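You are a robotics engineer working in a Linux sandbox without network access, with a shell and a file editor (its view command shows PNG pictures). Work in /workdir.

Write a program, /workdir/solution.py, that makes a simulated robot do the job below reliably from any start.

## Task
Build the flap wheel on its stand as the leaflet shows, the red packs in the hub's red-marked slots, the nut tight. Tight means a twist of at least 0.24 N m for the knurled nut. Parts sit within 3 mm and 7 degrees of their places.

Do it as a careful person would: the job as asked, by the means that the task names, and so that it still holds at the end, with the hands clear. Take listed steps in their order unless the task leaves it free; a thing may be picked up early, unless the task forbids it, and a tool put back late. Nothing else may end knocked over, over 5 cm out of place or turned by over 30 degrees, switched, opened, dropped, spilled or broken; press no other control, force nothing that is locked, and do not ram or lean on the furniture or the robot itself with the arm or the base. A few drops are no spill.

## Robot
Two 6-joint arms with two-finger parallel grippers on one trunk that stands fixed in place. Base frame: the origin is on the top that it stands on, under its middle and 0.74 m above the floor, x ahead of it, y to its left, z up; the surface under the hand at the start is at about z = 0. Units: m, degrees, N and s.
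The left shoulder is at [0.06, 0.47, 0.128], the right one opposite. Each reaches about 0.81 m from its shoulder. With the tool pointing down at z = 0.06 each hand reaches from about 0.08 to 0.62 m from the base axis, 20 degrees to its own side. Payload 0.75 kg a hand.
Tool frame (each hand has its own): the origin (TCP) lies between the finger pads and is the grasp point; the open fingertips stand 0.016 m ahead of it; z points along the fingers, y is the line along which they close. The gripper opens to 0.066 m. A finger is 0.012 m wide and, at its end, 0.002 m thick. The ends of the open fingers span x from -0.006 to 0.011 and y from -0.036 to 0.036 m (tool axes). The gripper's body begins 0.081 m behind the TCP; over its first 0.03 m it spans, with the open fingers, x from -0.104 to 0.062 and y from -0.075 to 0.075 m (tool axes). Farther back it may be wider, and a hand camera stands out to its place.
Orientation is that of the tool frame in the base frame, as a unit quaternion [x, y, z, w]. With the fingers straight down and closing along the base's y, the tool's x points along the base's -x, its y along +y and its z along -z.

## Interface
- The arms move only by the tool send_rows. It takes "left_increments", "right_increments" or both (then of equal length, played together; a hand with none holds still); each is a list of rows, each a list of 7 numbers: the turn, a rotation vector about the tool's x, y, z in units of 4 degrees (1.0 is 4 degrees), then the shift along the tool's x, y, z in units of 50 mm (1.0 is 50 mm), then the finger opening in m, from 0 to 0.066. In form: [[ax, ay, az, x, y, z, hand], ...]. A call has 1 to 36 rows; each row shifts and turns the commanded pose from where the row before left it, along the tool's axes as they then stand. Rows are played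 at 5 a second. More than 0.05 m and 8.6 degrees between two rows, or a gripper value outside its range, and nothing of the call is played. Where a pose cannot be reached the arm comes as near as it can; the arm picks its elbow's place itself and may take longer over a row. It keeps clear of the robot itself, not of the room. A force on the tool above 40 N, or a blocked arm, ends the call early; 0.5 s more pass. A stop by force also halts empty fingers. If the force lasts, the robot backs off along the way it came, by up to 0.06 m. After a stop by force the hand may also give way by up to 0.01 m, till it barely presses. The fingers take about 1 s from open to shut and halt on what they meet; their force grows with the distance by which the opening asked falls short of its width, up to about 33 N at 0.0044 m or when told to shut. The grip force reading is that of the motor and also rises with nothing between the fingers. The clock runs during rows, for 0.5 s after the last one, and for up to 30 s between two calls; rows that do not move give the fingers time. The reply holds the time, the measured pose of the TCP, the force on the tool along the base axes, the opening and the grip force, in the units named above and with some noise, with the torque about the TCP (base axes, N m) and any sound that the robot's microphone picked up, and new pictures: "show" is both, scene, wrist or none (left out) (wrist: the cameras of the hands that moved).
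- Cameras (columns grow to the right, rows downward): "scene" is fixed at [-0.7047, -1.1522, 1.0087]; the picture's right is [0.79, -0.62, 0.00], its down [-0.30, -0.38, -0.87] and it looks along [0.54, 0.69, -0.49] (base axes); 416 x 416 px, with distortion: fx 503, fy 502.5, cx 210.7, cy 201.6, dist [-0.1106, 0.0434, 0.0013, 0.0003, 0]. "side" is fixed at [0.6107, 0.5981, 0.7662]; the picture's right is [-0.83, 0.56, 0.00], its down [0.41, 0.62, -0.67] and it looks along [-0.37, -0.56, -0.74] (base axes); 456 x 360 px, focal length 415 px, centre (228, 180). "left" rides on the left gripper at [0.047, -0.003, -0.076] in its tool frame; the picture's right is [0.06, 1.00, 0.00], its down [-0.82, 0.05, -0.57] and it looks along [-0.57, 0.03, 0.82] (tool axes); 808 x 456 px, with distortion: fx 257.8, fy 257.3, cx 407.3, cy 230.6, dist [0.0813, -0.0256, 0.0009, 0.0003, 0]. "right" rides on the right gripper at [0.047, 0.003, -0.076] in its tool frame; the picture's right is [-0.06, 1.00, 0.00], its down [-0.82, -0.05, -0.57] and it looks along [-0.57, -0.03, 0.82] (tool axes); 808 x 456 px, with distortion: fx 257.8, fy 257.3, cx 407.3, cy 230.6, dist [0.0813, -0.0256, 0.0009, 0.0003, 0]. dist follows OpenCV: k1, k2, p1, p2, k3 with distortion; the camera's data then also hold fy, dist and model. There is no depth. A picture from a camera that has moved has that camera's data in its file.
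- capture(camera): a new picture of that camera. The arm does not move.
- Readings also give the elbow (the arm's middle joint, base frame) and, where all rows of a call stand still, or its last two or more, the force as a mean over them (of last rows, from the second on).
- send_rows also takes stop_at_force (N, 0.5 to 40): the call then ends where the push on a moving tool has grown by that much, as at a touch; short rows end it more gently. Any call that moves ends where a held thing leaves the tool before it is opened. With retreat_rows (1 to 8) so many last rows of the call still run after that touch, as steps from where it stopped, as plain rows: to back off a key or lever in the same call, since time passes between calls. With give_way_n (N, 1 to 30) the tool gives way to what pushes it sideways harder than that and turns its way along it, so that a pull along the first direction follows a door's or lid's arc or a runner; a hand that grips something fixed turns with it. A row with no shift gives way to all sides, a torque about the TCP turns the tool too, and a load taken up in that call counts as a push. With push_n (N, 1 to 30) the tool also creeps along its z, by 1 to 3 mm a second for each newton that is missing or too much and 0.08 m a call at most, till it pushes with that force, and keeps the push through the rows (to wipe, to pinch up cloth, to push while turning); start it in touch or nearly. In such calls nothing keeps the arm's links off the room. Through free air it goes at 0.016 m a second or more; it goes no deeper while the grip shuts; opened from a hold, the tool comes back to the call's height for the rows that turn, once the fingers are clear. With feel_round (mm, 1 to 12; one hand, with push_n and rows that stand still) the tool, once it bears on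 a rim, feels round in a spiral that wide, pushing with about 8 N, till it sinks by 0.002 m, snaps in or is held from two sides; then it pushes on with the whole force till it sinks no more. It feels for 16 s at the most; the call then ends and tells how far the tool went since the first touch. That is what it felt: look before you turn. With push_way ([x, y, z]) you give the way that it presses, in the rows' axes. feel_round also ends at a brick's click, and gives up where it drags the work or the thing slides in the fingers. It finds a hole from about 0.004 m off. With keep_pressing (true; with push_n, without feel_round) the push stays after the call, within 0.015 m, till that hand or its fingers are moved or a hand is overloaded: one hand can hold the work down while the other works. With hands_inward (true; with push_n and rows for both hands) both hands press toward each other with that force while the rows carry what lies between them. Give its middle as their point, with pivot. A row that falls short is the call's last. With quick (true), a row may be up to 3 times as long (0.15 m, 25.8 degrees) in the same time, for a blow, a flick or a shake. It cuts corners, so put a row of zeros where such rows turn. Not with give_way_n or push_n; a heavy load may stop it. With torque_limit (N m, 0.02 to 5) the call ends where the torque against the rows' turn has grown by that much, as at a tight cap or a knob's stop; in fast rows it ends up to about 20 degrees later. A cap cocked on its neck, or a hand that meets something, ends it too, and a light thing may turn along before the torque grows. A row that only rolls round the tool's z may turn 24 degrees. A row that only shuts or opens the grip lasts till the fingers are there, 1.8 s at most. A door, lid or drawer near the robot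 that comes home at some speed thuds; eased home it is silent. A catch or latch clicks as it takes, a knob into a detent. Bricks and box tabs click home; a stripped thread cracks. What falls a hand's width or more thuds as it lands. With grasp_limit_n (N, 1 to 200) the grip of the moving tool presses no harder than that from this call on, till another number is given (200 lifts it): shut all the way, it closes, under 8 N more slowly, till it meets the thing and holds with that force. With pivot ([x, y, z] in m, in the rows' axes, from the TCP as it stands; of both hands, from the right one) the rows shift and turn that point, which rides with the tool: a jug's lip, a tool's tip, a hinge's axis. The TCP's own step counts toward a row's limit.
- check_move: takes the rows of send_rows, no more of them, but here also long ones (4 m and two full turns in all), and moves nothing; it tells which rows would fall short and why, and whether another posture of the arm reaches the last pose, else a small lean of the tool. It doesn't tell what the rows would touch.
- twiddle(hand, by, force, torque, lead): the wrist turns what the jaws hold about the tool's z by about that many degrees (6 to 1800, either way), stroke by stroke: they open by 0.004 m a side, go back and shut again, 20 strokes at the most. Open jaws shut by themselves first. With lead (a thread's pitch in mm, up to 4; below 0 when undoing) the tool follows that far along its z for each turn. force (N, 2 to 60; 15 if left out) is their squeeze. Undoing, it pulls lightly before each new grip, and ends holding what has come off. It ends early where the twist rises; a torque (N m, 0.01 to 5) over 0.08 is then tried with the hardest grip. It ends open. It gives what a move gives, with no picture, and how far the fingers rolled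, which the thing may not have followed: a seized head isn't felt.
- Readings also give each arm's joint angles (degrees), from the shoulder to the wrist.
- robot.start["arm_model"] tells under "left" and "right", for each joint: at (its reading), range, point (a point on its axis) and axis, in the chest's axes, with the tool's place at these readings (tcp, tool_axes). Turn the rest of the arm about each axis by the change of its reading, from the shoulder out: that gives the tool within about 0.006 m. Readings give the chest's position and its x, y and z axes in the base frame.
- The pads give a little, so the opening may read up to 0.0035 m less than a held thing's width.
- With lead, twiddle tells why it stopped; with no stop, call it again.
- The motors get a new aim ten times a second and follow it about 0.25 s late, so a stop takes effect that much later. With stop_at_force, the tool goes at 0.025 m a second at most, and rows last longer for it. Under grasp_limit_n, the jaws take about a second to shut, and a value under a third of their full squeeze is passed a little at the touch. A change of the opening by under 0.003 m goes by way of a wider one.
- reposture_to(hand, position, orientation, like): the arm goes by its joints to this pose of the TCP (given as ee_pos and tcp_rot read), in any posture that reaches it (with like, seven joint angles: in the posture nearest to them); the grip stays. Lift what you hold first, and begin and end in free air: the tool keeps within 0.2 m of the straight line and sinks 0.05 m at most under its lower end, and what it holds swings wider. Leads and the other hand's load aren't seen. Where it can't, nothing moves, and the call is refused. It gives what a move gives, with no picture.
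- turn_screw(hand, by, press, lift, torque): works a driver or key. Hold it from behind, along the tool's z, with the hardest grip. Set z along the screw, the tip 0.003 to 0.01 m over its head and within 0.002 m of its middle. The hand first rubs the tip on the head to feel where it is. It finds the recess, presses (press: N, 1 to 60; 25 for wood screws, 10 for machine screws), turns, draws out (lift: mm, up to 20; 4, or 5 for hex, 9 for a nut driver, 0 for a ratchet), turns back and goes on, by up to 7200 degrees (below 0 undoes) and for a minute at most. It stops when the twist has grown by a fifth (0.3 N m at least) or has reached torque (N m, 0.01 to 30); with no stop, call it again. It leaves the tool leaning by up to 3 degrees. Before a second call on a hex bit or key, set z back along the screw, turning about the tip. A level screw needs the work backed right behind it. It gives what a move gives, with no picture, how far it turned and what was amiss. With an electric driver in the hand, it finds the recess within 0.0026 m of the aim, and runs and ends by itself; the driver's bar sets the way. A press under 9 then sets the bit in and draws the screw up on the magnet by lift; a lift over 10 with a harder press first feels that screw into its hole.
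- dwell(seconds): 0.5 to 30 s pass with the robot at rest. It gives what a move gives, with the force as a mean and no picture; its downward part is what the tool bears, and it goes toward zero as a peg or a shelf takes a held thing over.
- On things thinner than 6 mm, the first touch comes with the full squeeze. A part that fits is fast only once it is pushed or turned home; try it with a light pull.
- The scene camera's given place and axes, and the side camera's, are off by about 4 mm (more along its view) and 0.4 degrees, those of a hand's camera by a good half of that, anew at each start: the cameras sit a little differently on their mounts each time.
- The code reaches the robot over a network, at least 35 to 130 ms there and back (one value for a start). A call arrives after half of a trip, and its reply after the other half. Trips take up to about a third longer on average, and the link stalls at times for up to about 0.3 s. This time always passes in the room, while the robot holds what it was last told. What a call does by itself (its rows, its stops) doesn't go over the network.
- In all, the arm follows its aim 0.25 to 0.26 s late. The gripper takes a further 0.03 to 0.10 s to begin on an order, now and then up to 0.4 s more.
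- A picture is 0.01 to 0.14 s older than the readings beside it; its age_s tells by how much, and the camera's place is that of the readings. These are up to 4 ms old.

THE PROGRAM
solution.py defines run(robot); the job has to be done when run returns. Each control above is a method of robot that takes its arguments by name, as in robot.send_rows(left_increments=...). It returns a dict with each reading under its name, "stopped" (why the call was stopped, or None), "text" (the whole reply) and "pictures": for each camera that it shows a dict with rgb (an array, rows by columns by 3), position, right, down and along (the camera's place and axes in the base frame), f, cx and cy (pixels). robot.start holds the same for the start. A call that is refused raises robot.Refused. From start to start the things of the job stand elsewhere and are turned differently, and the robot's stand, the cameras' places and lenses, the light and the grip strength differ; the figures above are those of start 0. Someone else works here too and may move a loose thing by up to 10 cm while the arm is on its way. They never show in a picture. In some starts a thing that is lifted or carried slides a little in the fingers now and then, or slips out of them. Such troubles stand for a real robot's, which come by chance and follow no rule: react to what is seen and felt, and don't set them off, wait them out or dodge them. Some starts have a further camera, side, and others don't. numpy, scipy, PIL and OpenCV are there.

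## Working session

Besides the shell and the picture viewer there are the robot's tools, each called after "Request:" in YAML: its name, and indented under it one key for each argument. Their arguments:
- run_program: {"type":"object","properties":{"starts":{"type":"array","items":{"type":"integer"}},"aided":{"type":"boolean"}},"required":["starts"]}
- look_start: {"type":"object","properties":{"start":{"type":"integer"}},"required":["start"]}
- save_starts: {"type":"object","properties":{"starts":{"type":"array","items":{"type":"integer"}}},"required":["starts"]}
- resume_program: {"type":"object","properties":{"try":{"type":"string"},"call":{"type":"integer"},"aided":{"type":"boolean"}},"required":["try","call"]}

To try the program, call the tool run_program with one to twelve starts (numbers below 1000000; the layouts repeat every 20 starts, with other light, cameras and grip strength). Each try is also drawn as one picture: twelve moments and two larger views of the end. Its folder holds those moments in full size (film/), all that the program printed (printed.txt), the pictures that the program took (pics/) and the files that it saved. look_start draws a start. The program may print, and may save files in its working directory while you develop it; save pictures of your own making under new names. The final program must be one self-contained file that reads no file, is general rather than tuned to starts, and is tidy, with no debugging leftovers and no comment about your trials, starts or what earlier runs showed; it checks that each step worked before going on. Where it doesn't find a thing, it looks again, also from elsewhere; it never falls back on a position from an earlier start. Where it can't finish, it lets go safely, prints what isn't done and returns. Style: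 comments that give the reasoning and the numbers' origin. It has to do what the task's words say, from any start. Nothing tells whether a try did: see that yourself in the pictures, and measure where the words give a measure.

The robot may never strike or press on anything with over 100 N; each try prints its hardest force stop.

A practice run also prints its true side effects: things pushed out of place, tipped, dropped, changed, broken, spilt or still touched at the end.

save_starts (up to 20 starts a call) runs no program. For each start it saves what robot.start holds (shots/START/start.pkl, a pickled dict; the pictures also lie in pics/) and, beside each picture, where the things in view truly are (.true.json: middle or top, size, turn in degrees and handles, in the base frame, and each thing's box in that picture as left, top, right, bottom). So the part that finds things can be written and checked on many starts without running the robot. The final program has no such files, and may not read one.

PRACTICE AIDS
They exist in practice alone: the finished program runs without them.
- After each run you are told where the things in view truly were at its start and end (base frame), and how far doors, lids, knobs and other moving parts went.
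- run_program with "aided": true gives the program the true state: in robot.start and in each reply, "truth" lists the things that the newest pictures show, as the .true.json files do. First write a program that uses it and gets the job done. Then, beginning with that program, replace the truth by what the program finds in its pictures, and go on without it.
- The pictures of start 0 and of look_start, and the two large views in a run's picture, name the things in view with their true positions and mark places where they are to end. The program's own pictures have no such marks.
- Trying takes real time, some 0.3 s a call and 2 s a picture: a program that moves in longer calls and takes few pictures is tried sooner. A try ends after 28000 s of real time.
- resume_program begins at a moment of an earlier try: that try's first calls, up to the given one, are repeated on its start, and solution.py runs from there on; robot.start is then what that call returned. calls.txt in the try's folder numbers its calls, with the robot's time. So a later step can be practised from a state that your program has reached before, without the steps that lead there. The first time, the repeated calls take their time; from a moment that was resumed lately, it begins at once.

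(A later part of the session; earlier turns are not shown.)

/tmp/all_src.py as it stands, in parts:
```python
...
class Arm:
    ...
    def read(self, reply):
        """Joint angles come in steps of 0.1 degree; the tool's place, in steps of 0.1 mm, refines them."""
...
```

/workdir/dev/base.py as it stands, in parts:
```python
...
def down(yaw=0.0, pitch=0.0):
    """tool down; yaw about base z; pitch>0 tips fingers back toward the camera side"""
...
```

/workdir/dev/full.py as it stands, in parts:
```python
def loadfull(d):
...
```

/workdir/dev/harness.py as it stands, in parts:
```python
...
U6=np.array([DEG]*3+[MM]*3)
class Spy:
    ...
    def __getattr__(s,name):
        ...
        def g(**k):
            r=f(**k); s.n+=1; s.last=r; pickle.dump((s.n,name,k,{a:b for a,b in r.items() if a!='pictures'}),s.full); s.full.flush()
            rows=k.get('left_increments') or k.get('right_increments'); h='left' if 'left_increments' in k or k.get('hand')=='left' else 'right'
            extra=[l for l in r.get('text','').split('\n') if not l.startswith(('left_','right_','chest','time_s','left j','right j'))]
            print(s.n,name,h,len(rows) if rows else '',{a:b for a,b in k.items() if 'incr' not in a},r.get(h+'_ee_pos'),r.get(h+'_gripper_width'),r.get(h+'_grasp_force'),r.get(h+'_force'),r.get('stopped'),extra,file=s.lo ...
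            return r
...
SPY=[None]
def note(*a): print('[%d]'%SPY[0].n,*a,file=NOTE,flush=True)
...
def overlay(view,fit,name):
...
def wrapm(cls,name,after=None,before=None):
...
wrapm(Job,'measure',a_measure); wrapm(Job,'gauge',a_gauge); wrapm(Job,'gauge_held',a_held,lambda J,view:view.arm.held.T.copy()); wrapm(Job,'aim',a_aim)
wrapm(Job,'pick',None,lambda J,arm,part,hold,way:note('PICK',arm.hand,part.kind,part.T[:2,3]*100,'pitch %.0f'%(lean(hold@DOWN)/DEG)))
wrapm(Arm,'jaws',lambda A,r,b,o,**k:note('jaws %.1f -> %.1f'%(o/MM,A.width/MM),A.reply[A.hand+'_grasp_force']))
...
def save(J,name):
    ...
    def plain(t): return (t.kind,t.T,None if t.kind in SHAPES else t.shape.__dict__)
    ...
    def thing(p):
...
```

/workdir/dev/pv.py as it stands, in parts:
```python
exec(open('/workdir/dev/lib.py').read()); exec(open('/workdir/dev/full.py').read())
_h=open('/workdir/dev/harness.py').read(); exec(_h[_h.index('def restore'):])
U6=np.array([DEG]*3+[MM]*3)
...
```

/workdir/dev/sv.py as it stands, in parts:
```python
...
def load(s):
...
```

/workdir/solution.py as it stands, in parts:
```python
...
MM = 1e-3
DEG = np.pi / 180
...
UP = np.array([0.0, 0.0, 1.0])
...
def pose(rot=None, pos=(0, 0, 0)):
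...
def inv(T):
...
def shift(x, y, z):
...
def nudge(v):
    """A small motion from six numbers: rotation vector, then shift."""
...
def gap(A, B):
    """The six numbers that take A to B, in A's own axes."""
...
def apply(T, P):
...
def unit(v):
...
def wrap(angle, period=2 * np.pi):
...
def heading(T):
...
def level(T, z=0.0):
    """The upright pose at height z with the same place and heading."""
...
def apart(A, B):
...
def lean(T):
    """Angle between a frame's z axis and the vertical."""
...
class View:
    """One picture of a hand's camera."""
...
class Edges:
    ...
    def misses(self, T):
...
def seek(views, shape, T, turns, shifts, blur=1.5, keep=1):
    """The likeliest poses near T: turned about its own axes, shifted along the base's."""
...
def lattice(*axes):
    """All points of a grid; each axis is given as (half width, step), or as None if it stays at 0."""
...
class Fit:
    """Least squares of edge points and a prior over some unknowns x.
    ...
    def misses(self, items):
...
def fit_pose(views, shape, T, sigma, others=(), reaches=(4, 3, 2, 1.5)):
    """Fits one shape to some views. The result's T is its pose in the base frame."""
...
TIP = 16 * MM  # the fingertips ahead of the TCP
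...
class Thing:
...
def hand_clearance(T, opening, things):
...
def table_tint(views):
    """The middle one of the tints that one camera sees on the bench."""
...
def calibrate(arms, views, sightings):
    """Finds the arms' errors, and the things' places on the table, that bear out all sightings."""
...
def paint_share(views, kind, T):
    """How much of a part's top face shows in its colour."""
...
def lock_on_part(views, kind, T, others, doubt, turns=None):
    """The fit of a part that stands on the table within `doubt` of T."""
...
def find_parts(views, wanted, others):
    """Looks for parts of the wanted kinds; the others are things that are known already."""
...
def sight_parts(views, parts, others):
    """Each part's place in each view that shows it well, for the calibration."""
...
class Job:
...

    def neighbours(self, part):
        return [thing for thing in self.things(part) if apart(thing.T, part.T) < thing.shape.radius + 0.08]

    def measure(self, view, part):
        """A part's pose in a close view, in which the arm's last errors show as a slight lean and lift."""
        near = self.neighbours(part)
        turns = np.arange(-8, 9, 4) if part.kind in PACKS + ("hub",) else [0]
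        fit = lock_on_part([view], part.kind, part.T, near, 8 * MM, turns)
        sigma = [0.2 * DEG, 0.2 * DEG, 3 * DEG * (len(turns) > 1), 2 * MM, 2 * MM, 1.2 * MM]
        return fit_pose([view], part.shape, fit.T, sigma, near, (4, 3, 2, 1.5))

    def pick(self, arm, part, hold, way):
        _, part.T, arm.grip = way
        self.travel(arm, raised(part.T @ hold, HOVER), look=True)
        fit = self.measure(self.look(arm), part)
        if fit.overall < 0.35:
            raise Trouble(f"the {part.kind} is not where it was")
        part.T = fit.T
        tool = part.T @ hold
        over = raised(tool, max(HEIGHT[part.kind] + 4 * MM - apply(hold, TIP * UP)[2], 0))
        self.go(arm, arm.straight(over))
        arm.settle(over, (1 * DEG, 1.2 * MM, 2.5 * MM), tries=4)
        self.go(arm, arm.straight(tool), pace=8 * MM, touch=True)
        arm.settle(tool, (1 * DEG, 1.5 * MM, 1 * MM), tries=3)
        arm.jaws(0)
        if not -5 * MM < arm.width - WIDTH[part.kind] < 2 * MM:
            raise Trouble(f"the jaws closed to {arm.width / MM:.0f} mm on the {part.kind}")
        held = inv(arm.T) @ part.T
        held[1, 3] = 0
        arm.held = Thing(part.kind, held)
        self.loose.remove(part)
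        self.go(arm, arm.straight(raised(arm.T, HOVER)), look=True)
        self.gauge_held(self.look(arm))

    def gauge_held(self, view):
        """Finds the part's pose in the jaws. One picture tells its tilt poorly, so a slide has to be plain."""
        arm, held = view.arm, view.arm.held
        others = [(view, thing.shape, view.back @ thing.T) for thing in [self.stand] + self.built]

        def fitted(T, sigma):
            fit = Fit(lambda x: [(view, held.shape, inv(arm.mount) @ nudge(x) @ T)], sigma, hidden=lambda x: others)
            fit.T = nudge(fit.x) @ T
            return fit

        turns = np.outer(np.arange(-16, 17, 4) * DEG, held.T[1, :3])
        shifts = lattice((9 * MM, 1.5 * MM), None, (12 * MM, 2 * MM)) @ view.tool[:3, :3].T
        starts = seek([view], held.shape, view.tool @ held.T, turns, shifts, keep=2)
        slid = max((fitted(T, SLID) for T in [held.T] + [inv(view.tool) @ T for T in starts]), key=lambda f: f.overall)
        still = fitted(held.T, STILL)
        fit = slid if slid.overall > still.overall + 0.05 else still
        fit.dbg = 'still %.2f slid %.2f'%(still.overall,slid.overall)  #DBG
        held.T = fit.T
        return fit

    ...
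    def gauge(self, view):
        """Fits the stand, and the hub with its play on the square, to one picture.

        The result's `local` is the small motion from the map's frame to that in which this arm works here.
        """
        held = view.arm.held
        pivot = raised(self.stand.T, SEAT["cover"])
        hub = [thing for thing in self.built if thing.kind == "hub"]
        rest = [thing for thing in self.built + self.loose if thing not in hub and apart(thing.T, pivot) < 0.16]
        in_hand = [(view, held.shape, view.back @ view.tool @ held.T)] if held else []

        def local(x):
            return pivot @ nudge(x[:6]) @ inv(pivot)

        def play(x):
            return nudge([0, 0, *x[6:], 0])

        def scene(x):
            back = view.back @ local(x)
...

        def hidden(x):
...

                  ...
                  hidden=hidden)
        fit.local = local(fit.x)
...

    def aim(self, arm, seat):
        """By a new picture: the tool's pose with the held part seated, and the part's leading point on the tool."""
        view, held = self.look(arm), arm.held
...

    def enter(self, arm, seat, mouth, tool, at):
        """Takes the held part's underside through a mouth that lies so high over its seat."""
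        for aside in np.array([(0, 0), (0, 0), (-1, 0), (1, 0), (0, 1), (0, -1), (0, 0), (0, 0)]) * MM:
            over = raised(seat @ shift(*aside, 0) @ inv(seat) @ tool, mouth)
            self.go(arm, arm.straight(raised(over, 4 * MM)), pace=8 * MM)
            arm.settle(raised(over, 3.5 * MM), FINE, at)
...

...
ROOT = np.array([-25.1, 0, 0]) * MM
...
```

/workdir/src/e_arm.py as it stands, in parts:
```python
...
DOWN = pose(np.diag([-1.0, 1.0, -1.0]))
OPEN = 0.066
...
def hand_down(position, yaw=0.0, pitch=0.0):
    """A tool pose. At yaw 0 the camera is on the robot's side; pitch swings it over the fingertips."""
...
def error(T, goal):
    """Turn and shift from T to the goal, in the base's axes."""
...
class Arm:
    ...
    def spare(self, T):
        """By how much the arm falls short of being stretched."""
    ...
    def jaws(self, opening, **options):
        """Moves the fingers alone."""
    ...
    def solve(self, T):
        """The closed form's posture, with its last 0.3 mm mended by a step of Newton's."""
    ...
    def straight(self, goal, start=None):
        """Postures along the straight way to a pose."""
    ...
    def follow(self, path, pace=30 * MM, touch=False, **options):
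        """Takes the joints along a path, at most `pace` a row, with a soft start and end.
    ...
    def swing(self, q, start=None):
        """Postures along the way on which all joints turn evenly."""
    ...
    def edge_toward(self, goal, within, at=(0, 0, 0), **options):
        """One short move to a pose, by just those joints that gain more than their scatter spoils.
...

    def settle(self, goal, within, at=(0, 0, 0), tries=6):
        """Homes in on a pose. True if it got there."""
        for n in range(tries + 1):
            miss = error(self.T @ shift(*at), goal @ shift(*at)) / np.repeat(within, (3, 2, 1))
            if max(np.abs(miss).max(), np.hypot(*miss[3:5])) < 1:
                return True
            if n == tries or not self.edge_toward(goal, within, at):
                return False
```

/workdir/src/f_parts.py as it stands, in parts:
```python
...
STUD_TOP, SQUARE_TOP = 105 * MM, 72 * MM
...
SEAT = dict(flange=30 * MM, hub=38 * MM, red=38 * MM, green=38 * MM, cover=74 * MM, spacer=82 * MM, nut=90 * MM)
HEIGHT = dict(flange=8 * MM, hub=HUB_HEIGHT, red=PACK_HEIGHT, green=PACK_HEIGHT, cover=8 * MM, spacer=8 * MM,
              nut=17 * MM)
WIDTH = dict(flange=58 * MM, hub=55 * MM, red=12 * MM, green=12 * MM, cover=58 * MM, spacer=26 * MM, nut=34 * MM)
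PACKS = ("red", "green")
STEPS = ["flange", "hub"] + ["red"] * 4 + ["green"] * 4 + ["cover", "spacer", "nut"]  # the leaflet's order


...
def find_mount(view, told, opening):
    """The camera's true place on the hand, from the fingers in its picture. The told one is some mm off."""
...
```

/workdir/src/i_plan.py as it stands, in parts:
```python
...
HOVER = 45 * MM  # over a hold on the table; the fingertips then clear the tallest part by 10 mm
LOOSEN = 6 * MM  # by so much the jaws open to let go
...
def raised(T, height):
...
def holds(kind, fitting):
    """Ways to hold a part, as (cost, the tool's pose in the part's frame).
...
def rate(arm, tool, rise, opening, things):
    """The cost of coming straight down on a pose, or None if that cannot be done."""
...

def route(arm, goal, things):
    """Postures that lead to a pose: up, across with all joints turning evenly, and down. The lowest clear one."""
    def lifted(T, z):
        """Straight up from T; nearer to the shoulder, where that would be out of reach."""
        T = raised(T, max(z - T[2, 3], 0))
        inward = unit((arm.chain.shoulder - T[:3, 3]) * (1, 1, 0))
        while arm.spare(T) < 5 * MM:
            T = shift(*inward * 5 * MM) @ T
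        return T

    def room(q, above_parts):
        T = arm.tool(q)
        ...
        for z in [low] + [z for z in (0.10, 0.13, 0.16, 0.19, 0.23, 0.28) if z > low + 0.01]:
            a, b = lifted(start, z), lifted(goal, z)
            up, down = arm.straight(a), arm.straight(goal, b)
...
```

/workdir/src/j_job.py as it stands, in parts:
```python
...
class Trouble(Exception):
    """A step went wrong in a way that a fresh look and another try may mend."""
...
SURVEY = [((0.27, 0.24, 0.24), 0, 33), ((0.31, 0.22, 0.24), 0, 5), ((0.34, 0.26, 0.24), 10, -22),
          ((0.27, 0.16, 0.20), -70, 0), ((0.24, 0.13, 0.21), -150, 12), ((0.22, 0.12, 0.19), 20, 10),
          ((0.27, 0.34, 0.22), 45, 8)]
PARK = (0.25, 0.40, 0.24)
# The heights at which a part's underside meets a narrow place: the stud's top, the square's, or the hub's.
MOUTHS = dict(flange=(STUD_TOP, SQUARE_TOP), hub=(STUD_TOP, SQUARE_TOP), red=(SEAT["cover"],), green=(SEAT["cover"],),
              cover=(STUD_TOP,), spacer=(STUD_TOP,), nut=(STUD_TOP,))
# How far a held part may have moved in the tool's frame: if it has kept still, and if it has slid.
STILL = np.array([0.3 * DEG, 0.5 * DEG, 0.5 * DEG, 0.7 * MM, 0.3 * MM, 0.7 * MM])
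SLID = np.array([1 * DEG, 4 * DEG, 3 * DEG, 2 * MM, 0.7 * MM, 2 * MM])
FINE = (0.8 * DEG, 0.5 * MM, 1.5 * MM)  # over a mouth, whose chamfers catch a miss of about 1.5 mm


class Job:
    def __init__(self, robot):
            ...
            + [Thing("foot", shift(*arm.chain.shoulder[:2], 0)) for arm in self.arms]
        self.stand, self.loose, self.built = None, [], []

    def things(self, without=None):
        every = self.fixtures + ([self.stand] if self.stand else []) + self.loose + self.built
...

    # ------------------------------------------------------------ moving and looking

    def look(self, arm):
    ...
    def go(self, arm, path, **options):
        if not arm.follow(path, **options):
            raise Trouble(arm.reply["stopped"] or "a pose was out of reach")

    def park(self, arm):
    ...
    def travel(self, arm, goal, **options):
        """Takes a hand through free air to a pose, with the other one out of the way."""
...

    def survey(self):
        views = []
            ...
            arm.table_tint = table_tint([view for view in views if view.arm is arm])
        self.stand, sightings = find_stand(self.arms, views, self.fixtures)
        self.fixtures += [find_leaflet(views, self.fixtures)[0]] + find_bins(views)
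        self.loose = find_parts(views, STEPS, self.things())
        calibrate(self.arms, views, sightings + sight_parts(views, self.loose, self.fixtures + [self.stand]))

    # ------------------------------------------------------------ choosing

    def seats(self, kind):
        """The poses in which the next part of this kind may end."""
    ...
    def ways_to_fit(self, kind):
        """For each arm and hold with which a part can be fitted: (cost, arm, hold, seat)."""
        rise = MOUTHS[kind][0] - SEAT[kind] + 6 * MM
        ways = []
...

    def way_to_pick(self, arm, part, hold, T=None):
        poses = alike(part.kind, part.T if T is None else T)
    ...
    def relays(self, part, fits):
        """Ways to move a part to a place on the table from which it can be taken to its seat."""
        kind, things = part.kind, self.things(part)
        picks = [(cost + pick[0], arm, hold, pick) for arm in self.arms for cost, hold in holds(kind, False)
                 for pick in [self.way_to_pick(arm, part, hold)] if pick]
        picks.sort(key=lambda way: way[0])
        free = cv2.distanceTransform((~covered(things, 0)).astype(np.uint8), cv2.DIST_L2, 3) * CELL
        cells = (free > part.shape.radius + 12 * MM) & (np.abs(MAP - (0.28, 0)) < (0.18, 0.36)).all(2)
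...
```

Request:
resume_program:
  try: "runs/013_start3"
  call: 281

```text
start 3: the program ran to its end; ended at 665 s after 8 calls; force stops 0; side effects: none; picture: runs/014_start3/film.png
truly, at the start (base frame, m): steel flange middle [0.328, 0.201, 0.004], turned -86.0 degrees; slotted hub middle [0.241, 0.114, 0.018], turned -117.0 degrees; red flap pack middle [0.09, 0.054, 0.018], turned 17.0 degrees; green flap pack middle [0.099, -0.209, 0.018], turned -174.0 degrees; red flap pack middle [0.156, -0.029, 0.018], turned -49.0 degrees; green flap pack middle [0.347, -0.301, 0.018], turned 91.0 degrees; red flap pack middle [0.375, -0.024, 0.018], turned 27.0 degrees; green flap pack middle [0.313, -0.149, 0.018], turned -80.0 degrees; red flap pack middle [0.309, 0.396, 0.018], turned 100.0 degrees; green flap pack middle [0.322, -0.423, 0.018], turned 145.0 degrees; blue cover plate middle [0.441, 0.243, 0.004], turned 128.0 degrees; black spacer middle [0.401, 0.051, 0.004], turned 89.0 degrees; knurled nut middle [0.073, -0.154, 0.009], turned 128.0 degrees; wire brush middle [0.61, 0.47, 0.02], turned -82.0 degrees; parts bin middle [0.58, -0.57, 0.063], turned -90.0 degrees; leaflet middle [0.579, -0.11, 0.133], turned -82.0 degrees
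truly, at the end (base frame, m): steel flange middle [0.295, -0.011, 0.034], turned -102.0 degrees; slotted hub middle [0.295, -0.01, 0.056], turned -88.0 degrees; red flap pack middle [0.298, -0.053, 0.055], turned -84.0 degrees; green flap pack middle [0.264, -0.04, 0.055], turned -139.0 degrees; red flap pack middle [0.252, -0.011, 0.055], turned -178.0 degrees; green flap pack middle [0.327, -0.039, 0.055], turned -43.0 degrees; red flap pack middle [0.339, -0.008, 0.055], turned 2.0 degrees; green flap pack middle [0.326, 0.024, 0.077], turned 47.0 degrees; red flap pack middle [0.294, 0.034, 0.055], turned 92.0 degrees; green flap pack middle [0.264, 0.02, 0.055], turned 137.0 degrees; blue cover plate middle [0.295, -0.01, 0.097], turned 94.0 degrees; black spacer middle [0.368, -0.159, 0.004], turned 94.0 degrees; knurled nut middle [0.275, -0.051, 0.026], turned -2.0 degrees; leaflet middle [0.579, -0.11, 0.133], turned -82.0 degrees; wire brush middle [0.61, 0.47, 0.02], turned -82.0 degrees
ue: [0.0, 0.02, 0.01]
left_gripper_width: 0.031
left_grasp_force: 0.1
left_joint angles: [18.3, -30.7, 0.0, 116.6, 1.2, 95.6, 15.2]
left_elbow: [-0.0371, 0.5021, 0.4168]
right_ee_pos: [0.2929, -0.0201, 0.1255]
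right_tcp_rot: [0.83, 0.554, -0.061, -0.018]
right_force: [2.9, 5.2, 0.8]
right_mean force: [2.96, 5.58, 2.1]
right_ft_torque: [-0.23, 0.17, 0.02]
right_gripper_width: 0.0001
right_grasp_force: 21.9
right_joint angles: [60.7, 36.1, 0.0, 56.1, 5.0, 93.0, 173.2]
right_elbow: [0.1727, -0.273, 0.3357]
chest position: [-0.0001, -0.0001, 0.128]
chest axes: [[1.0, 0.0, 0.0], [0.0, 1.0, 0.0], [0.0, 0.0, 1.0]]
fingers rolled: 0.0
strokes: 0
stopped: the jaws are shut, and hold nothing
[0.30 -0.01 0.12]
time_s: 662.4
left_ee_pos: [0.2414, 0.4056, 0.2386]
left_tcp_rot: [0.027, 1.0, -0.006, -0.014]
left_force: [-0.3, -0.2, 0.3]
left_mean force: [0.57, -0.04, 0.2]
left_ft_torque: [-0.01, 0.02, -0.01]
left_gripper_width: 0.031
left_grasp_force: 0.1
left_joint angles: [18.3, -30.7, 0.0, 116.6, 1.2, 95.6, 15.2]
left_elbow: [-0.0371, 0.5021, 0.4168]
right_ee_pos: [0.2929, -0.0202, 0.1254]
right_tcp_rot: [0.83, 0.554, -0.061, -0.018]
right_force: [2.9, 3.3, 0.9]
right_mean force: [2.44, 4.75, 1.64]
right_ft_torque: [-0.18, 0.09, 0.0]
right_gripper_width: 0.0001
right_grasp_force: 21.3
right_joint angles: [60.7, 36.1, 0.0, 56.1, 5.0, 93.0, 173.2]
right_elbow: [0.1727, -0.273, 0.3357]
chest position: [-0.0001, -0.0001, 0.128]
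chest axes: [[1.0, 0.0, 0.0], [0.0, 1.0, 0.0], [0.0, 0.0, 1.0]]
fingers rolled: 0.0
strokes: 0
stopped: the jaws are shut, and hold nothing
[0.30 -0.01 0.12]
time_s: 664.7
left_ee_pos: [0.2413, 0.4056, 0.2386]
left_tcp_rot: [0.027, 1.0, -0.006, -0.014]
left_force: [1.0, 0.1, 1.0]
left_mean force: [0.52, -0.02, 0.27]
left_ft_torque: [-0.04, 0.06, 0.0]
left_gripper_width: 0.031
left_grasp_force: 0.0
left_joint angles: [18.3, -30.8, 0.0, 116.6, 1.2, 95.6, 15.3]
left_elbow: [-0.0371, 0.5021, 0.4168]
right_ee_pos: [0.2929, -0.0202, 0.1254]
right_tcp_rot: [0.83, 0.554, -0.061, -0.018]
right_force: [2.2, 3.1, 0.9]
right_mean force: [2.41, 4.44, 1.3]
right_ft_torque: [-0.17, 0.08, 0.01]
right_gripper_width: 0.0001
right_grasp_force: 21.6
right_joint angles: [60.7, 36.1, 0.0, 56.2, 5.0, 93.0, 173.2]
right_elbow: [0.1727, -0.273, 0.3357]
chest position: [-0.0001, -0.0001, 0.128]
chest axes: [[1.0, 0.0, 0.0], [0.0, 1.0, 0.0], [0.0, 0.0, 1.0]]
fingers rolled: 0.0
strokes: 0
stopped: the jaws are shut, and hold nothing
[0.30 -0.01 0.12]
time 30.378158807754517
```

```bash
cd /workdir; head -30 runs/014_start3/printed.txt; cat runs/014_start3/calls.log; tail -12 runs/014_start3/calls.txt; ls runs/014_start3/pics | tail
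```

```text
time_s: 658.0
left_ee_pos: [0.2414, 0.4056, 0.2386]
left_tcp_rot: [0.027, 1.0, -0.006, -0.014]
left_force: [0.9, -0.5, 0.0]
left_mean force: [0.75, -0.2, 0.02]
left_ft_torque: [-0.01, 0.0, -0.03]
left_gripper_width: 0.031
left_grasp_force: 0.0
left_joint angles: [18.3, -30.7, 0.0, 116.6, 1.2, 95.6, 15.2]
left_elbow: [-0.0371, 0.5021, 0.4168]
right_ee_pos: [0.2928, -0.0201, 0.1255]
right_tcp_rot: [0.83, 0.554, -0.061, -0.018]
right_force: [2.8, 6.0, 1.6]
right_mean force: [3.65, 6.58, 2.2]
right_ft_torque: [-0.27, 0.17, 0.04]
right_gripper_width: 0.0001
right_grasp_force: 21.8
right_joint angles: [60.7, 36.1, 0.0, 56.1, 5.0, 93.1, 173.2]
right_elbow: [0.1727, -0.273, 0.3357]
chest position: [-0.0001, -0.0001, 0.128]
chest axes: [[1.0, 0.0, 0.0], [0.0, 1.0, 0.0], [0.0, 0.0, 1.0]]
fingers rolled: 150.0
strokes: 2
stopped: the grip shut on nothing
[0.30 -0.01 0.12]
time_s: 660.2
left_ee_pos: [0.2414, 0.4056, 0.2386]
left_tcp_rot: [0.027, 1.0, -0.006, -0.014]
left_force: [0.9, 0.0, -0.4]
left_mean force: [0.68, -0.05, 0.03]
282 twiddle right  {'hand': 'right', 'by': 1080, 'force': 15, 'torque': 0.35, 'lead': 1.25} [0.2928, -0.0201, 0.1255] 0.0001 21.8 [2.8, 6.0, 1.6] the grip shut on nothing ['fingers rolled: 150.0', 'strokes: 2', 'stopped: the grip shut on nothing']
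283 capture right  {'camera': 'right'} None None None None None ['taken']
284 twiddle right  {'hand': 'right', 'by': 1800, 'force': 15, 'torque': 0.35, 'lead': 1.25} [0.2929, -0.0201, 0.1255] 0.0001 21.9 [2.9, 5.2, 0.8] the jaws are shut, and hold nothing ['fingers rolled: 0.0', 'strokes: 0', 'stopped: the jaws are shut, and hold nothing']
285 capture right  {'camera': 'right'} None None None None None ['taken']
286 twiddle right  {'hand': 'right', 'by': 1800, 'force': 15, 'torque': 0.35, 'lead': 1.25} [0.2929, -0.0202, 0.1254] 0.0001 21.3 [2.9, 3.3, 0.9] the jaws are shut, and hold nothing ['fingers rolled: 0.0', 'strokes: 0', 'stopped: the jaws are shut, and hold nothing']
287 capture right  {'camera': 'right'} None None None None None ['taken']
288 twiddle right  {'hand': 'right', 'by': 1800, 'force': 15, 'torque': 0.35, 'lead': 1.25} [0.2929, -0.0202, 0.1254] 0.0001 21.6 [2.2, 3.1, 0.9] the jaws are shut, and hold nothing ['fingers rolled: 0.0', 'strokes: 0', 'stopped: the jaws are shut, and hold nothing']
289 capture right  {'camera': 'right'} None None None None None ['taken']
278 631.0 s send_rows
279 632.7 s send_rows
280 634.3 s send_rows
281 636.1 s send_rows
282 658.0 s twiddle
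283 658.1 s capture
284 660.2 s twiddle
285 660.3 s capture
286 662.4 s twiddle
287 662.5 s capture
288 664.7 s twiddle
289 664.8 s capture
328_right.json
328_right.png
331_right.json
331_right.png
333_right.json
333_right.png
335_right.json
335_right.png
337_right.json
337_right.png
```

View /workdir/runs/014_start3/film.png

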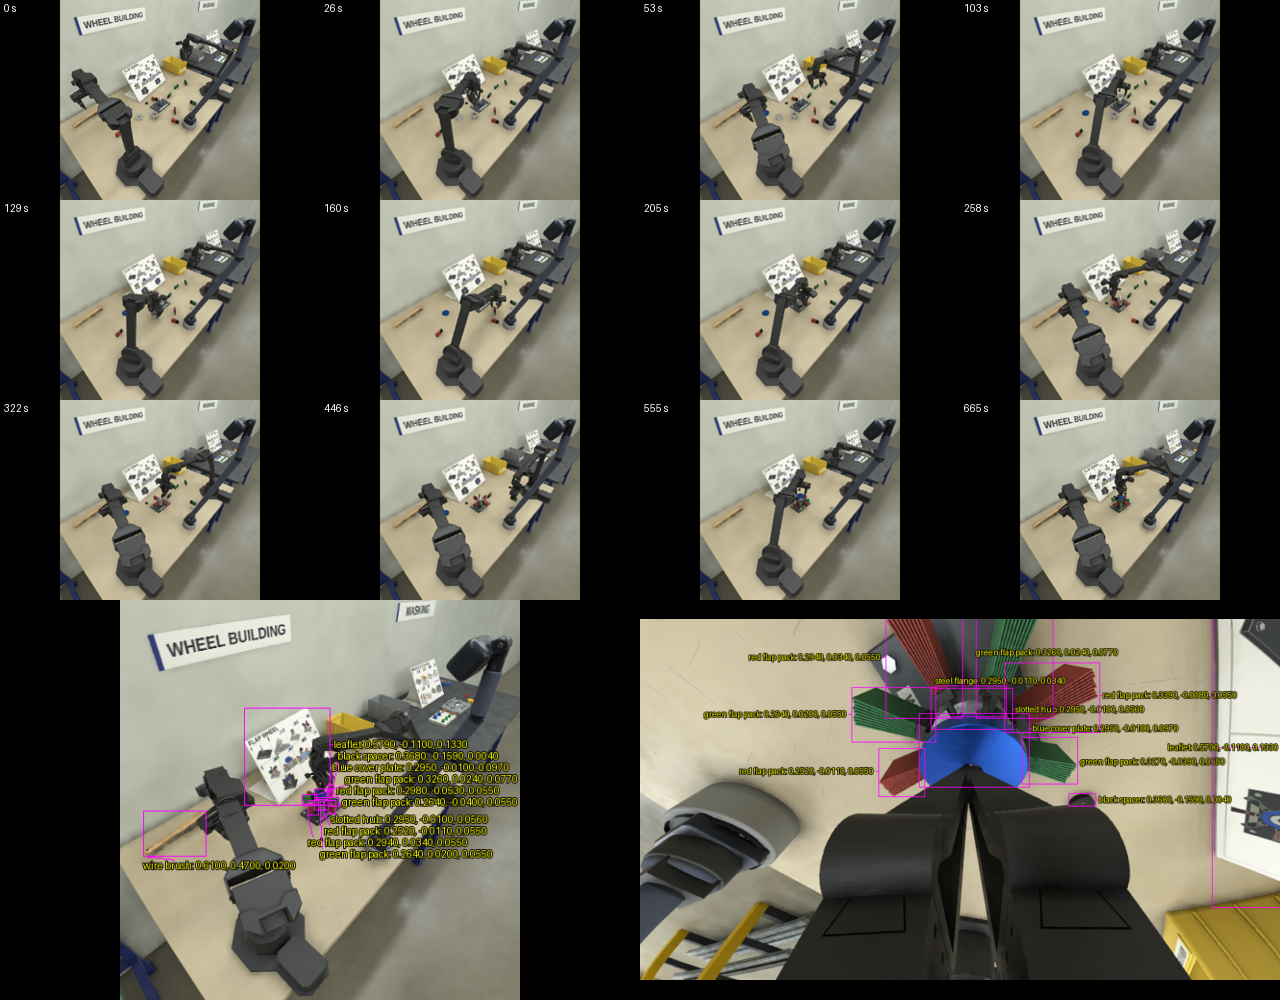

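```bash
cd /workdir; python3 - <<'EOF'
import pickle
s=pickle.load(open('shots/3/start.pkl','rb'))
print(s['arm_model']['right']['range'], s['arm_model']['right']['at'])
exec(open('dev/full.py').read())
L=loadfull('runs/013_start3')
for n,name,k,r in L[-4:]: print(n,r['right_joint angles'])
EOF
sed -n 262,290p runs/013_start3/calls.txt; ls runs/013_start3/ov | tail -22
```

```text
[[-175.0, 175.0], [-104.0, 70.0], [0.0, 0.0], [2.0, 178.0], [-175.0, 175.0], [-105.0, 126.0], [-175.0, 175.0]] [16.54, -12.64, 0.0, 91.84, 0.28, 101.43, 16.5]
278 [60.7, 36.6, 0.0, 54.0, 4.5, 95.6, -0.5]
279 [60.6, 36.5, 0.0, 54.1, 4.5, 95.5, -0.6]
280 [60.6, 36.7, 0.0, 54.4, 4.5, 95.5, -0.7]
281 [60.6, 36.6, 0.0, 55.2, 4.6, 94.3, -0.8]
262 598.0 s send_rows
263 600.4 s send_rows
264 601.5 s send_rows
265 603.5 s send_rows
266 609.0 s send_rows
267 613.1 s send_rows
268 614.7 s send_rows
269 616.4 s send_rows
270 618.4 s send_rows
271 619.6 s send_rows
272 621.4 s send_rows
273 625.2 s send_rows
274 627.2 s send_rows
275 628.8 s send_rows
276 630.5 s send_rows
277 632.1 s send_rows
278 633.7 s send_rows
279 635.3 s send_rows
280 636.9 s send_rows
281 638.7 s send_rows
0244_gauge.jpg
0244_held.jpg
0250_gauge.jpg
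0250_held.jpg
0251_gauge.jpg
0251_held.jpg
0253_gauge.jpg
0254_measure_spacer.jpg
0258_held.jpg
0259_gauge.jpg
0259_held.jpg
0262_gauge.jpg
0262_held.jpg
0263_gauge.jpg
0263_held.jpg
0265_gauge.jpg
0267_measure_nut.jpg
0272_held.jpg
0273_gauge.jpg
0273_held.jpg
0281_gauge.jpg
0281_held.jpg
```

```bash
cd /workdir; cp -r src /tmp/src_v1; python3 - <<'EOF'
import re
def sub(f,a,b,n=1):
    s=open(f).read(); assert s.count(a)>=1,(f,a); open(f,'w').write(s.replace(a,b,n))
sub('src/f_parts.py','PACKS = ("red", "green")\n','PACKS = ("red", "green")\nROOT = np.array([-25.1, 0, 0]) * MM  # the middle of the lower end of a pack\'s root\n')
sub('src/e_arm.py','''    def settle(self, goal, within, at=(0, 0, 0), tries=6):
        """Homes in on a pose. True if it got there."""
        for n in range(tries + 1):
            miss = error(self.T @ shift(*at), goal @ shift(*at)) / np.repeat(within, (3, 2, 1))
            if max(np.abs(miss).max(), np.hypot(*miss[3:5])) < 1:
                return True
''','''    def settle(self, goal, within, at=(0, 0, 0), tries=10):
        """Homes in on a pose; each try is a throw of the dice, so later ones may be a little farther off."""
        for n in range(tries + 1):
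            miss = error(self.T @ shift(*at), goal @ shift(*at)) / np.repeat(within, (3, 2, 1))
            if max(np.abs(miss).max(), np.hypot(*miss[3:5])) < 1 + n / 10:
                return True
''')
EOF
cat > src/k_do.py <<'EOF'
    # ------------------------------------------------------------ picking and putting down

    def measure(self, view, part):
        """A part's pose in a close view, in which the arm's last errors show as a slight lean and lift."""
        near = self.neighbours(part)
        turns = np.arange(-8, 9, 4) if part.kind in PACKS + ("hub",) else [0]
        fit = lock_on_part([view], part.kind, part.T, near, 8 * MM, turns)
        sigma = [0.2 * DEG, 0.2 * DEG, 3 * DEG * (len(turns) > 1), 2 * MM, 2 * MM, 1.2 * MM]
        return fit_pose([view], part.shape, fit.T, sigma, near, (4, 3, 2, 1.5))

    def pick(self, arm, part, hold, way):
        _, part.T, arm.grip = way
        self.travel(arm, raised(part.T @ hold, HOVER), look=True)
        view = self.look(arm)
        fit = self.measure(view, part)
        if fit.overall < 0.4 or paint_share([view], part.kind, fit.T) < 0.4:
            self.lose(part)
            raise Trouble(f"the {part.kind} is not where it was")
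        part.T = fit.T
        tool = part.T @ hold
        over = raised(tool, max(HEIGHT[part.kind] + 4 * MM - apply(hold, TIP * UP)[2], 0))
        self.go(arm, arm.straight(over))
        arm.settle(over, (1 * DEG, 1.2 * MM, 2.5 * MM), tries=4)
        self.go(arm, arm.straight(tool), pace=8 * MM, touch=True)
        arm.settle(tool, (1 * DEG, 1.5 * MM, 1 * MM), tries=3)
        arm.jaws(0)
        if not -5 * MM < arm.width - WIDTH[part.kind] < 2 * MM:
            self.lose(part)
            raise Trouble(f"the jaws closed to {arm.width / MM:.0f} mm on the {part.kind}")
        held = inv(arm.T) @ part.T
        held[1, 3] = 0
        arm.held = Thing(part.kind, held)
        self.loose.remove(part)
        self.go(arm, arm.straight(raised(arm.T, HOVER)), look=True)
        self.gauge_held(self.look(arm))

    def gauge_held(self, view):
        """Finds the part's pose in the jaws. One picture tells its tilt poorly, so a slide has to be plain."""
        arm, held = view.arm, view.arm.held
        self.check_hold(arm)
        others = [(view, thing.shape, view.back @ thing.T) for thing in [self.stand] + self.built]

        def fitted(T, sigma):
            fit = Fit(lambda x: [(view, held.shape, inv(arm.mount) @ nudge(x) @ T)], sigma, hidden=lambda x: others)
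            fit.T = nudge(fit.x) @ T
            return fit

        turns = np.outer(np.arange(-16, 17, 4) * DEG, held.T[1, :3])
        shifts = lattice((9 * MM, 1.5 * MM), None, (12 * MM, 2 * MM)) @ view.tool[:3, :3].T
        starts = seek([view], held.shape, view.tool @ held.T, turns, shifts, keep=2)
        slid = max((fitted(T, SLID) for T in [held.T] + [inv(view.tool) @ T for T in starts]), key=lambda f: f.overall)
        still = fitted(held.T, STILL)
        fit = slid if slid.overall > max(still.overall + 0.05, 0.4) else still
        held.T = fit.T
        return fit

    def let_go(self, arm, rise):
        T = arm.T @ arm.held.T
        part, arm.held = Thing(arm.held.kind, T), None
        arm.jaws(arm.width + LOOSEN + 2 * MM)
        self.go(arm, arm.straight(raised(arm.T, rise)), pace=15 * MM, look=True)
        return part

    def put_down(self, arm, T):
        self.travel(arm, raised(T @ inv(arm.held.T), HOVER), look=True)
        self.gauge_held(self.look(arm))
        tool = T @ inv(arm.held.T)
        self.go(arm, arm.straight(raised(tool, 5 * MM)))
        arm.edge_toward(raised(tool, -1.5 * MM), (0.7 * DEG, 3 * MM, 1 * MM), touch=True)
        part = self.let_go(arm, HOVER)
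        part.T = level(part.T)
        self.loose.append(part)

    # ------------------------------------------------------------ fitting

    def gauge(self, view):
        """Fits the stand, and the hub with its play on the square, to one picture.

        The result's `local` is the small motion from the map's frame to that in which this arm works here.
        """
        held = view.arm.held
        pivot = raised(self.stand.T, SEAT["cover"])
        hub = [thing for thing in self.built if thing.kind == "hub"]
        rest = [thing for thing in self.built + self.loose if thing not in hub and apart(thing.T, pivot) < 0.16]
        in_hand = [(view, held.shape, view.back @ view.tool @ held.T)] if held else []

        def local(x):
            return pivot @ nudge(x[:6]) @ inv(pivot)

        def play(x):
            return nudge([0, 0, *x[6:], 0])

        def scene(x):
            back = view.back @ local(x)
            return [(view, self.stand.shape, back @ self.stand.T)] + [(view, h.shape, back @ h.T @ play(x)) for h in hub]

        def hidden(x):
            return in_hand + [(view, thing.shape, view.back @ local(x) @ thing.T) for thing in rest]

        fit = Fit(scene, [0.25 * DEG] * 3 + [1.5 * MM] * 3 + [2 * DEG, 0.3 * MM, 0.3 * MM], (8, 5, 3, 2, 1.5),
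                  hidden=hidden)
        fit.local = local(fit.x)
        fit.hub = fit.local @ hub[0].T @ play(fit.x) @ inv(hub[0].T) if hub else None
        return fit

    def aim(self, arm, seat):
        """By a new picture: the tool's pose with the held part seated, and the part's leading point on the tool."""
        view, held = self.look(arm), arm.held
        self.gauge_held(view)
        fit = self.gauge(view)
        there = (fit.hub if held.kind in PACKS else fit.local) @ seat
        return there @ inv(held.T), apply(held.T, ROOT if held.kind in PACKS else (0, 0, 0))

    def enter(self, arm, seat, mouth, catch, tool, at):
        """Takes the held part's underside through a mouth that lies so high over its seat.

        The arm gives way by about 1 mm a newton, so an aim below the mouth is a light push on a part that misses.
        """
        kind = arm.held.kind
        push = 4 * MM if kind in PACKS else 6 * MM  # a pack's root is on a lever that turns it in the jaws
        within = (0.8 * DEG, catch / 3, 1.5 * MM)
        for aside in np.array([(0, 0), (0, 0), (-1, 0), (1, 0), (0, 1), (0, -1)]) * MM:
            if not self.can_fit(arm, seat):
                break
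            over = raised(seat @ shift(*aside, 0) @ inv(seat) @ tool, mouth)
            self.go(arm, arm.straight(raised(over, 4 * MM)), pace=8 * MM)
            arm.settle(raised(over, 3.5 * MM), within, at)
            arm.edge_toward(raised(over, -push), within, at, touch=True, look=True)
            tool, at = self.aim(arm, seat)
            off = apply(arm.T, at) - apply(tool, at)
            if off[2] < mouth - 1.7 * MM and np.hypot(*off[:2]) < catch + 1 * MM:
                return tool, at
            self.go(arm, arm.straight(raised(arm.T, 8 * MM)), pace=8 * MM)
        raise Trouble(f"the {kind} does not go on")

    def height_of(self, view, part, frame):
        """The fit of a part on the spindle. Its `height` is how far it stands above its seat."""
        others = [Thing(thing.kind, frame @ thing.T) for thing in [self.stand] + self.built if thing is not part]
        seat = frame @ part.T
        starts = [seat] + seek([view], part.shape, seat, [0 * UP], np.outer(np.arange(3, 40, 1.5) * MM, UP))
        sigma = [1 * DEG, 1 * DEG, 2 * DEG * (part.kind in PACKS + ("hub",)), 0.5 * MM, 0.4 * MM, 2 * MM]
        fit = max((fit_pose([view], part.shape, T, sigma, others) for T in starts), key=lambda f: f.overall)
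        fit.height = gap(seat, fit.T)[5]
        return fit

    def fit_on(self, arm, seat):
        kind = arm.held.kind
        top = MOUTHS[kind][0][0] - SEAT[kind]
        self.travel(arm, raised(seat @ inv(arm.held.T), top + 14 * MM), look=True)
        tool, at = self.aim(arm, seat)
        for height, catch in MOUTHS[kind]:
            tool, at = self.enter(arm, seat, height - SEAT[kind], catch, tool, at)
        if kind == "nut":
            return
        self.go(arm, arm.straight(raised(tool, -2.5 * MM)), pace=6 * MM, touch=True)
        part = self.let_go(arm, top + 4 * MM)
        part.T = seat
        self.built.append(part)
        view = self.look(arm)
        fit = self.gauge(view)
        if kind == "hub":
            part.T = inv(fit.local) @ fit.hub @ part.T
        check = self.height_of(view, part, fit.hub if kind in PACKS else fit.local)

    # ------------------------------------------------------------ the whole job

    def step(self, kind):
        while True:
            if not any(part.kind == kind for part in self.loose):
                self.search(kind)
            plan = self.plan(kind)
            if not plan:
                raise Trouble(f"no hand can take the {kind}")
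            arm, part, hold, way, T, final = plan
            self.pick(arm, part, hold, way)
            if final:
                return self.fit_on(arm, T)
            self.put_down(arm, T)

    def recover(self):
        """After a trouble: frees the hands, and puts down what they still hold."""
        for arm in self.arms:
            if not arm.held and arm.grip < arm.width:
                arm.jaws(arm.width + 2 * LOOSEN)
            if arm.T[2, 3] < 0.17:
                arm.follow(arm.straight(lifted(arm, arm.T, 0.17)), pace=15 * MM)
            if arm.held:
                self.set_aside(arm)

    def set_aside(self, arm):
        part = Thing(arm.held.kind, arm.T @ arm.held.T)
        plans = self.places(part, [(0, arm, inv(arm.held.T), None)], self.ways_to_fit(part.kind))
        self.put_down(arm, min(plans, key=lambda plan: plan[0])[1][4])

    def work(self):
        self.survey()
        troubles = 0
        while len(self.built) < len(STEPS):
            try:
                self.recover() if troubles else None
                self.step(STEPS[len(self.built)])
                troubles = 0
            except Trouble as trouble:
                print("Trouble:", trouble)
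                troubles += 1
                if troubles > 5:
                    return
EOF
python3 - <<'EOF'
def sub(f,a,b,n=1):
    s=open(f).read(); assert s.count(a)>=1,(f,a); open(f,'w').write(s.replace(a,b,n))
f='/workdir/src/j_job.py'
s=open(f).read()
a=s.index("# The heights at which a part's underside"); b=s.index("# How far a held part may have moved")
s=s[:a]+'''# The narrow places that a part's underside meets (the stud's top, the square's, the hub's): their height,
# and how wide a miss the play and the chamfers catch there.
MOUTHS = dict(flange=((STUD_TOP, 6 * MM), (SQUARE_TOP, 3 * MM)), hub=((STUD_TOP, 3.5 * MM), (SQUARE_TOP, 1.8 * MM)),
              red=((SEAT["cover"], 1.5 * MM),), green=((SEAT["cover"], 1.5 * MM),),
              cover=((STUD_TOP, 2 * MM),), spacer=((STUD_TOP, 1.5 * MM),), nut=((STUD_TOP, 1.5 * MM),))
'''+s[b:]
s=s.replace('''FINE = (0.8 * DEG, 0.5 * MM, 1.5 * MM)  # over a mouth, whose chamfers catch a miss of about 1.5 mm
''','')
open(f,'w').write(s)
sub(f,'''        self.stand, self.loose, self.built = None, [], []
''','''        self.stand, self.loose, self.built = None, [], []
        self.lost = []  # parts that are not where they were last known to be
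''')
sub(f,'''    # ------------------------------------------------------------ moving and looking
''','''    def neighbours(self, part):
        return [thing for thing in self.things(part) if apart(thing.T, part.T) < thing.shape.radius + 0.08]

    def lose(self, part):
        self.loose.remove(part)
        self.lost.append(part)

    # ------------------------------------------------------------ moving and looking
''')
sub(f,'''        if not arm.follow(path, **options):
            raise Trouble(arm.reply["stopped"] or "a pose was out of reach")
''','''        done = arm.follow(path, **options)
        self.check_hold(arm)
        if not done and not arm.reply["stopped"]:
            arm.barred.append(arm.tool(path[-1]))
        if not done:
            raise Trouble(arm.reply["stopped"] or "a pose was out of reach")

    def check_hold(self, arm):
        held = arm.held
        if held and arm.width < WIDTH[held.kind] / 2:
            self.lost.append(Thing(held.kind, level(arm.T @ held.T)))
            arm.held = None
            raise Trouble(f"the {held.kind} has slipped out of the fingers")
''')
sub(f,'''    # ------------------------------------------------------------ choosing
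''','''    # ------------------------------------------------------------ looking again

    def review(self, views):
        """Looks in these views for the lost parts."""
        for part in find_parts(views, [part.kind for part in self.lost], self.things()):
            self.lost.remove(min((p for p in self.lost if p.kind == part.kind), key=lambda p: apart(p.T, part.T)))
            self.loose.append(part)

    def look_at(self, point, count=3):
        """Pictures of a point of the bench and a hand's breadth round it, from different sides."""
        ways = []
        for arm in self.arms:
            for yaw in np.arange(-180, 180, 30) * DEG:
                for pitch in (25 * DEG, 5 * DEG):
                    T = hand_down((0, 0, 0), yaw, pitch) @ arm.mount
                    ray = T[:3, :3] @ unit((0, -0.42, 1))  # through the middle of what the fingers leave free
                    T = pose(T[:3, :3], point - 0.28 * ray) @ inv(arm.mount)
                    cost = rate(arm, T, 0, OPEN, self.things())
                    if cost is not None:
                        ways.append((cost + np.linalg.norm(T[:3, 3] - arm.T[:3, 3]), arm, T))
        views = []
        while ways and len(views) < count:
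            _, arm, T = min(ways, key=lambda way: way[0])
            arm.grip = OPEN
            self.travel(arm, T, look=True)
            views.append(self.look(arm))
            ways = [(cost + 2 * (other is not arm), other, B) for cost, other, B in ways
                    if abs(wrap(heading(B) - heading(T))) > 45 * DEG]
        return views

    def search(self, kind):
        views = []
        for part in [part for part in self.lost if part.kind == kind]:
            views += self.look_at(part.T[:3, 3] * (1, 1, 0))
            self.review(views)
            if any(part.kind == kind for part in self.loose):
                return
        self.review(views + self.look_round())
        if not any(part.kind == kind for part in self.loose):
            raise Trouble(f"the {kind} is nowhere to be seen")

    # ------------------------------------------------------------ choosing
''')
s=open(f).read()
a=s.index("    def survey(self):"); b=s.index("        self.stand, sightings = find_stand")
s=s[:a]+'''    def look_round(self):
        views = []
        for arm in self.arms:
            arm.grip = OPEN
            self.park(self.arms[arm is self.arms[0]])
            self.park(arm)
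            for position, yaw, pitch in SURVEY:
                goal = hand_down(np.multiply(position, (1, arm.side, 1)), yaw * arm.side * DEG, pitch * DEG)
                self.go(arm, arm.swing(arm.solve(goal)), look=True)
                views.append(self.look(arm))
        return views

    def survey(self):
        views = []
        for arm in self.arms:
            view = View(arm, self.robot.start["pictures"][arm.hand])
            arm.mount = arm.first_mount = find_mount(view, arm.mount, arm.width)[0]
            views.append(self.look(arm))
        for arm in self.arms:
            self.go(arm, arm.swing(arm.solve(hand_down(np.multiply(PARK, (1, arm.side, 1))))))
        views += self.look_round()
        for arm in self.arms:
            arm.table_tint = table_tint([view for view in views if view.arm is arm])
'''+s[b:]
open(f,'w').write(s)
sub(f,'''        calibrate(self.arms, views, sightings + sight_parts(views, self.loose, self.fixtures + [self.stand]))
''','''        calibrate(self.arms, views, sightings + sight_parts(views, self.loose, self.fixtures + [self.stand]))
        for kind in HEIGHT:
            missing = STEPS.count(kind) - sum(part.kind == kind for part in self.loose)
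            self.lost += [Thing(kind, self.stand.T) for _ in range(missing)]
''')
sub(f,'rise = MOUTHS[kind][0] - SEAT[kind] + 6 * MM','rise = MOUTHS[kind][0][0] - SEAT[kind] + 6 * MM')
sub(f,'''    def way_to_pick(''','''    def can_fit(self, arm, seat):
        """Whether the held part can still be fitted as it now sits in the jaws."""
        kind, tool = arm.held.kind, seat @ inv(arm.held.T)
        pitch = np.arcsin(tool[2, 0])  # below -14 degrees, the stud hides a pack's root from the camera
        rise = MOUTHS[kind][0][0] - SEAT[kind] + 6 * MM
        if kind in PACKS and pitch < -14 * DEG or kind == "nut" and lean(tool @ DOWN) > 5 * DEG:
            return False
        return arm.spare(raised(tool, rise)) > 4 * MM and hand_clearance(tool, arm.width, self.things()) > -3 * MM

    def way_to_pick(''')
sub(f,'''        kind, things = part.kind, self.things(part)
        picks = [(cost + pick[0], arm, hold, pick) for arm in self.arms for cost, hold in holds(kind, False)
                 for pick in [self.way_to_pick(arm, part, hold)] if pick]
        picks.sort(key=lambda way: way[0])
''','''        picks = [(cost + pick[0], arm, hold, pick) for arm in self.arms for cost, hold in holds(part.kind, False)
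                 for pick in [self.way_to_pick(arm, part, hold)] if pick]
        return self.places(part, sorted(picks, key=lambda way: way[0]), fits)

    def places(self, part, picks, fits):
        kind, things = part.kind, self.things(part)
''')
f='/workdir/src/i_plan.py'
sub(f,'''def route(arm, goal, things):
    """Postures that lead to a pose: up, across with all joints turning evenly, and down. The lowest clear one."""
    def lifted(T, z):
        """Straight up from T; nearer to the shoulder, where that would be out of reach."""
        T = raised(T, max(z - T[2, 3], 0))
        inward = unit((arm.chain.shoulder - T[:3, 3]) * (1, 1, 0))
        while arm.spare(T) < 5 * MM:
            T = shift(*inward * 5 * MM) @ T
        return T

''','''def lifted(arm, T, z):
    """Straight up from T to a height; nearer to the shoulder, where that would be out of reach."""
    T = raised(T, max(z - T[2, 3], 0))
    inward = unit((arm.chain.shoulder - T[:3, 3]) * (1, 1, 0))
    while arm.spare(T) < 5 * MM:
        T = shift(*inward * 5 * MM) @ T
    return T


def route(arm, goal, things):
    """Postures that lead to a pose: up, across with all joints turning evenly, and down. The lowest clear one."""
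''')
sub(f,'a, b = lifted(start, z), lifted(goal, z)','a, b = lifted(arm, start, z), lifted(arm, goal, z)')
f='/workdir/dev/harness.py'
sub(f,"            r=f(**k); s.n+=1;","            t0=time.time(); r=f(**k); dt=time.time()-t0; s.n+=1;")
sub(f,"print(s.n,name,h,","print(s.n,'%.1f'%dt,r.get('time_s'),name,h,")
sub(f,"wrapm(Job,'pick',","""def a_height(J,fit,b,view,part,frame): overlay(view,fit,'height'); note('SEATED',part.kind,'q%.2f'%fit.overall,len(fit.edges[0]),'height %.1f'%(fit.height/MM),gap(frame@part.T,fit.T)/U6)
wrapm(Job,'height_of',a_height)
wrapm(Job,'review',lambda J,r,b,views:note('review lost',[p.kind for p in J.lost],'last',[(p.kind,p.T[:2,3]*100) for p in J.loose[-2:]]))
wrapm(Job,'put_down',None,lambda J,arm,T:note('PUT',arm.held.kind,T[:2,3]*100))
_Ti=Trouble.__init__
def _ti(s,*a): _Ti(s,*a); note('TROUBLE',*a)
Trouble.__init__=_ti
wrapm(Job,'pick',""")
EOF
cat > dev/run1.py <<'EOF'
T0=time.time()
def a_step(J,r,b,kind):
    save(J,kind); note('done',kind,'%.0f'%(time.time()-T0))
    if kind=='nut': raise StopIteration
wrapm(Job,'step',a_step)
wrapm(Job,'survey',lambda J,r,b:(save(J,'survey'),note('survey',len(J.loose),'%.0f'%(time.time()-T0))))
wrapm(Job,'recover',None,lambda J:save(J,'trouble'))
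def run(robot):
    SPY[0]=robot=Spy(robot)
    try: Job(robot).work()
    except StopIteration: pass
    except Exception: traceback.print_exc()
    print('time',time.time()-T0)
EOF
cat src/*.py dev/harness.py dev/run1.py > solution.py; python3 -c "
import ast;ast.parse(open('solution.py').read())"; python3 - <<'EOF'
exec(open('/workdir/dev/lib.py').read())
T=hand_down((0,0,0),0,-10*DEG); print(np.arcsin(T[2,0])/DEG)
EOF
```

```text
-10.0
```

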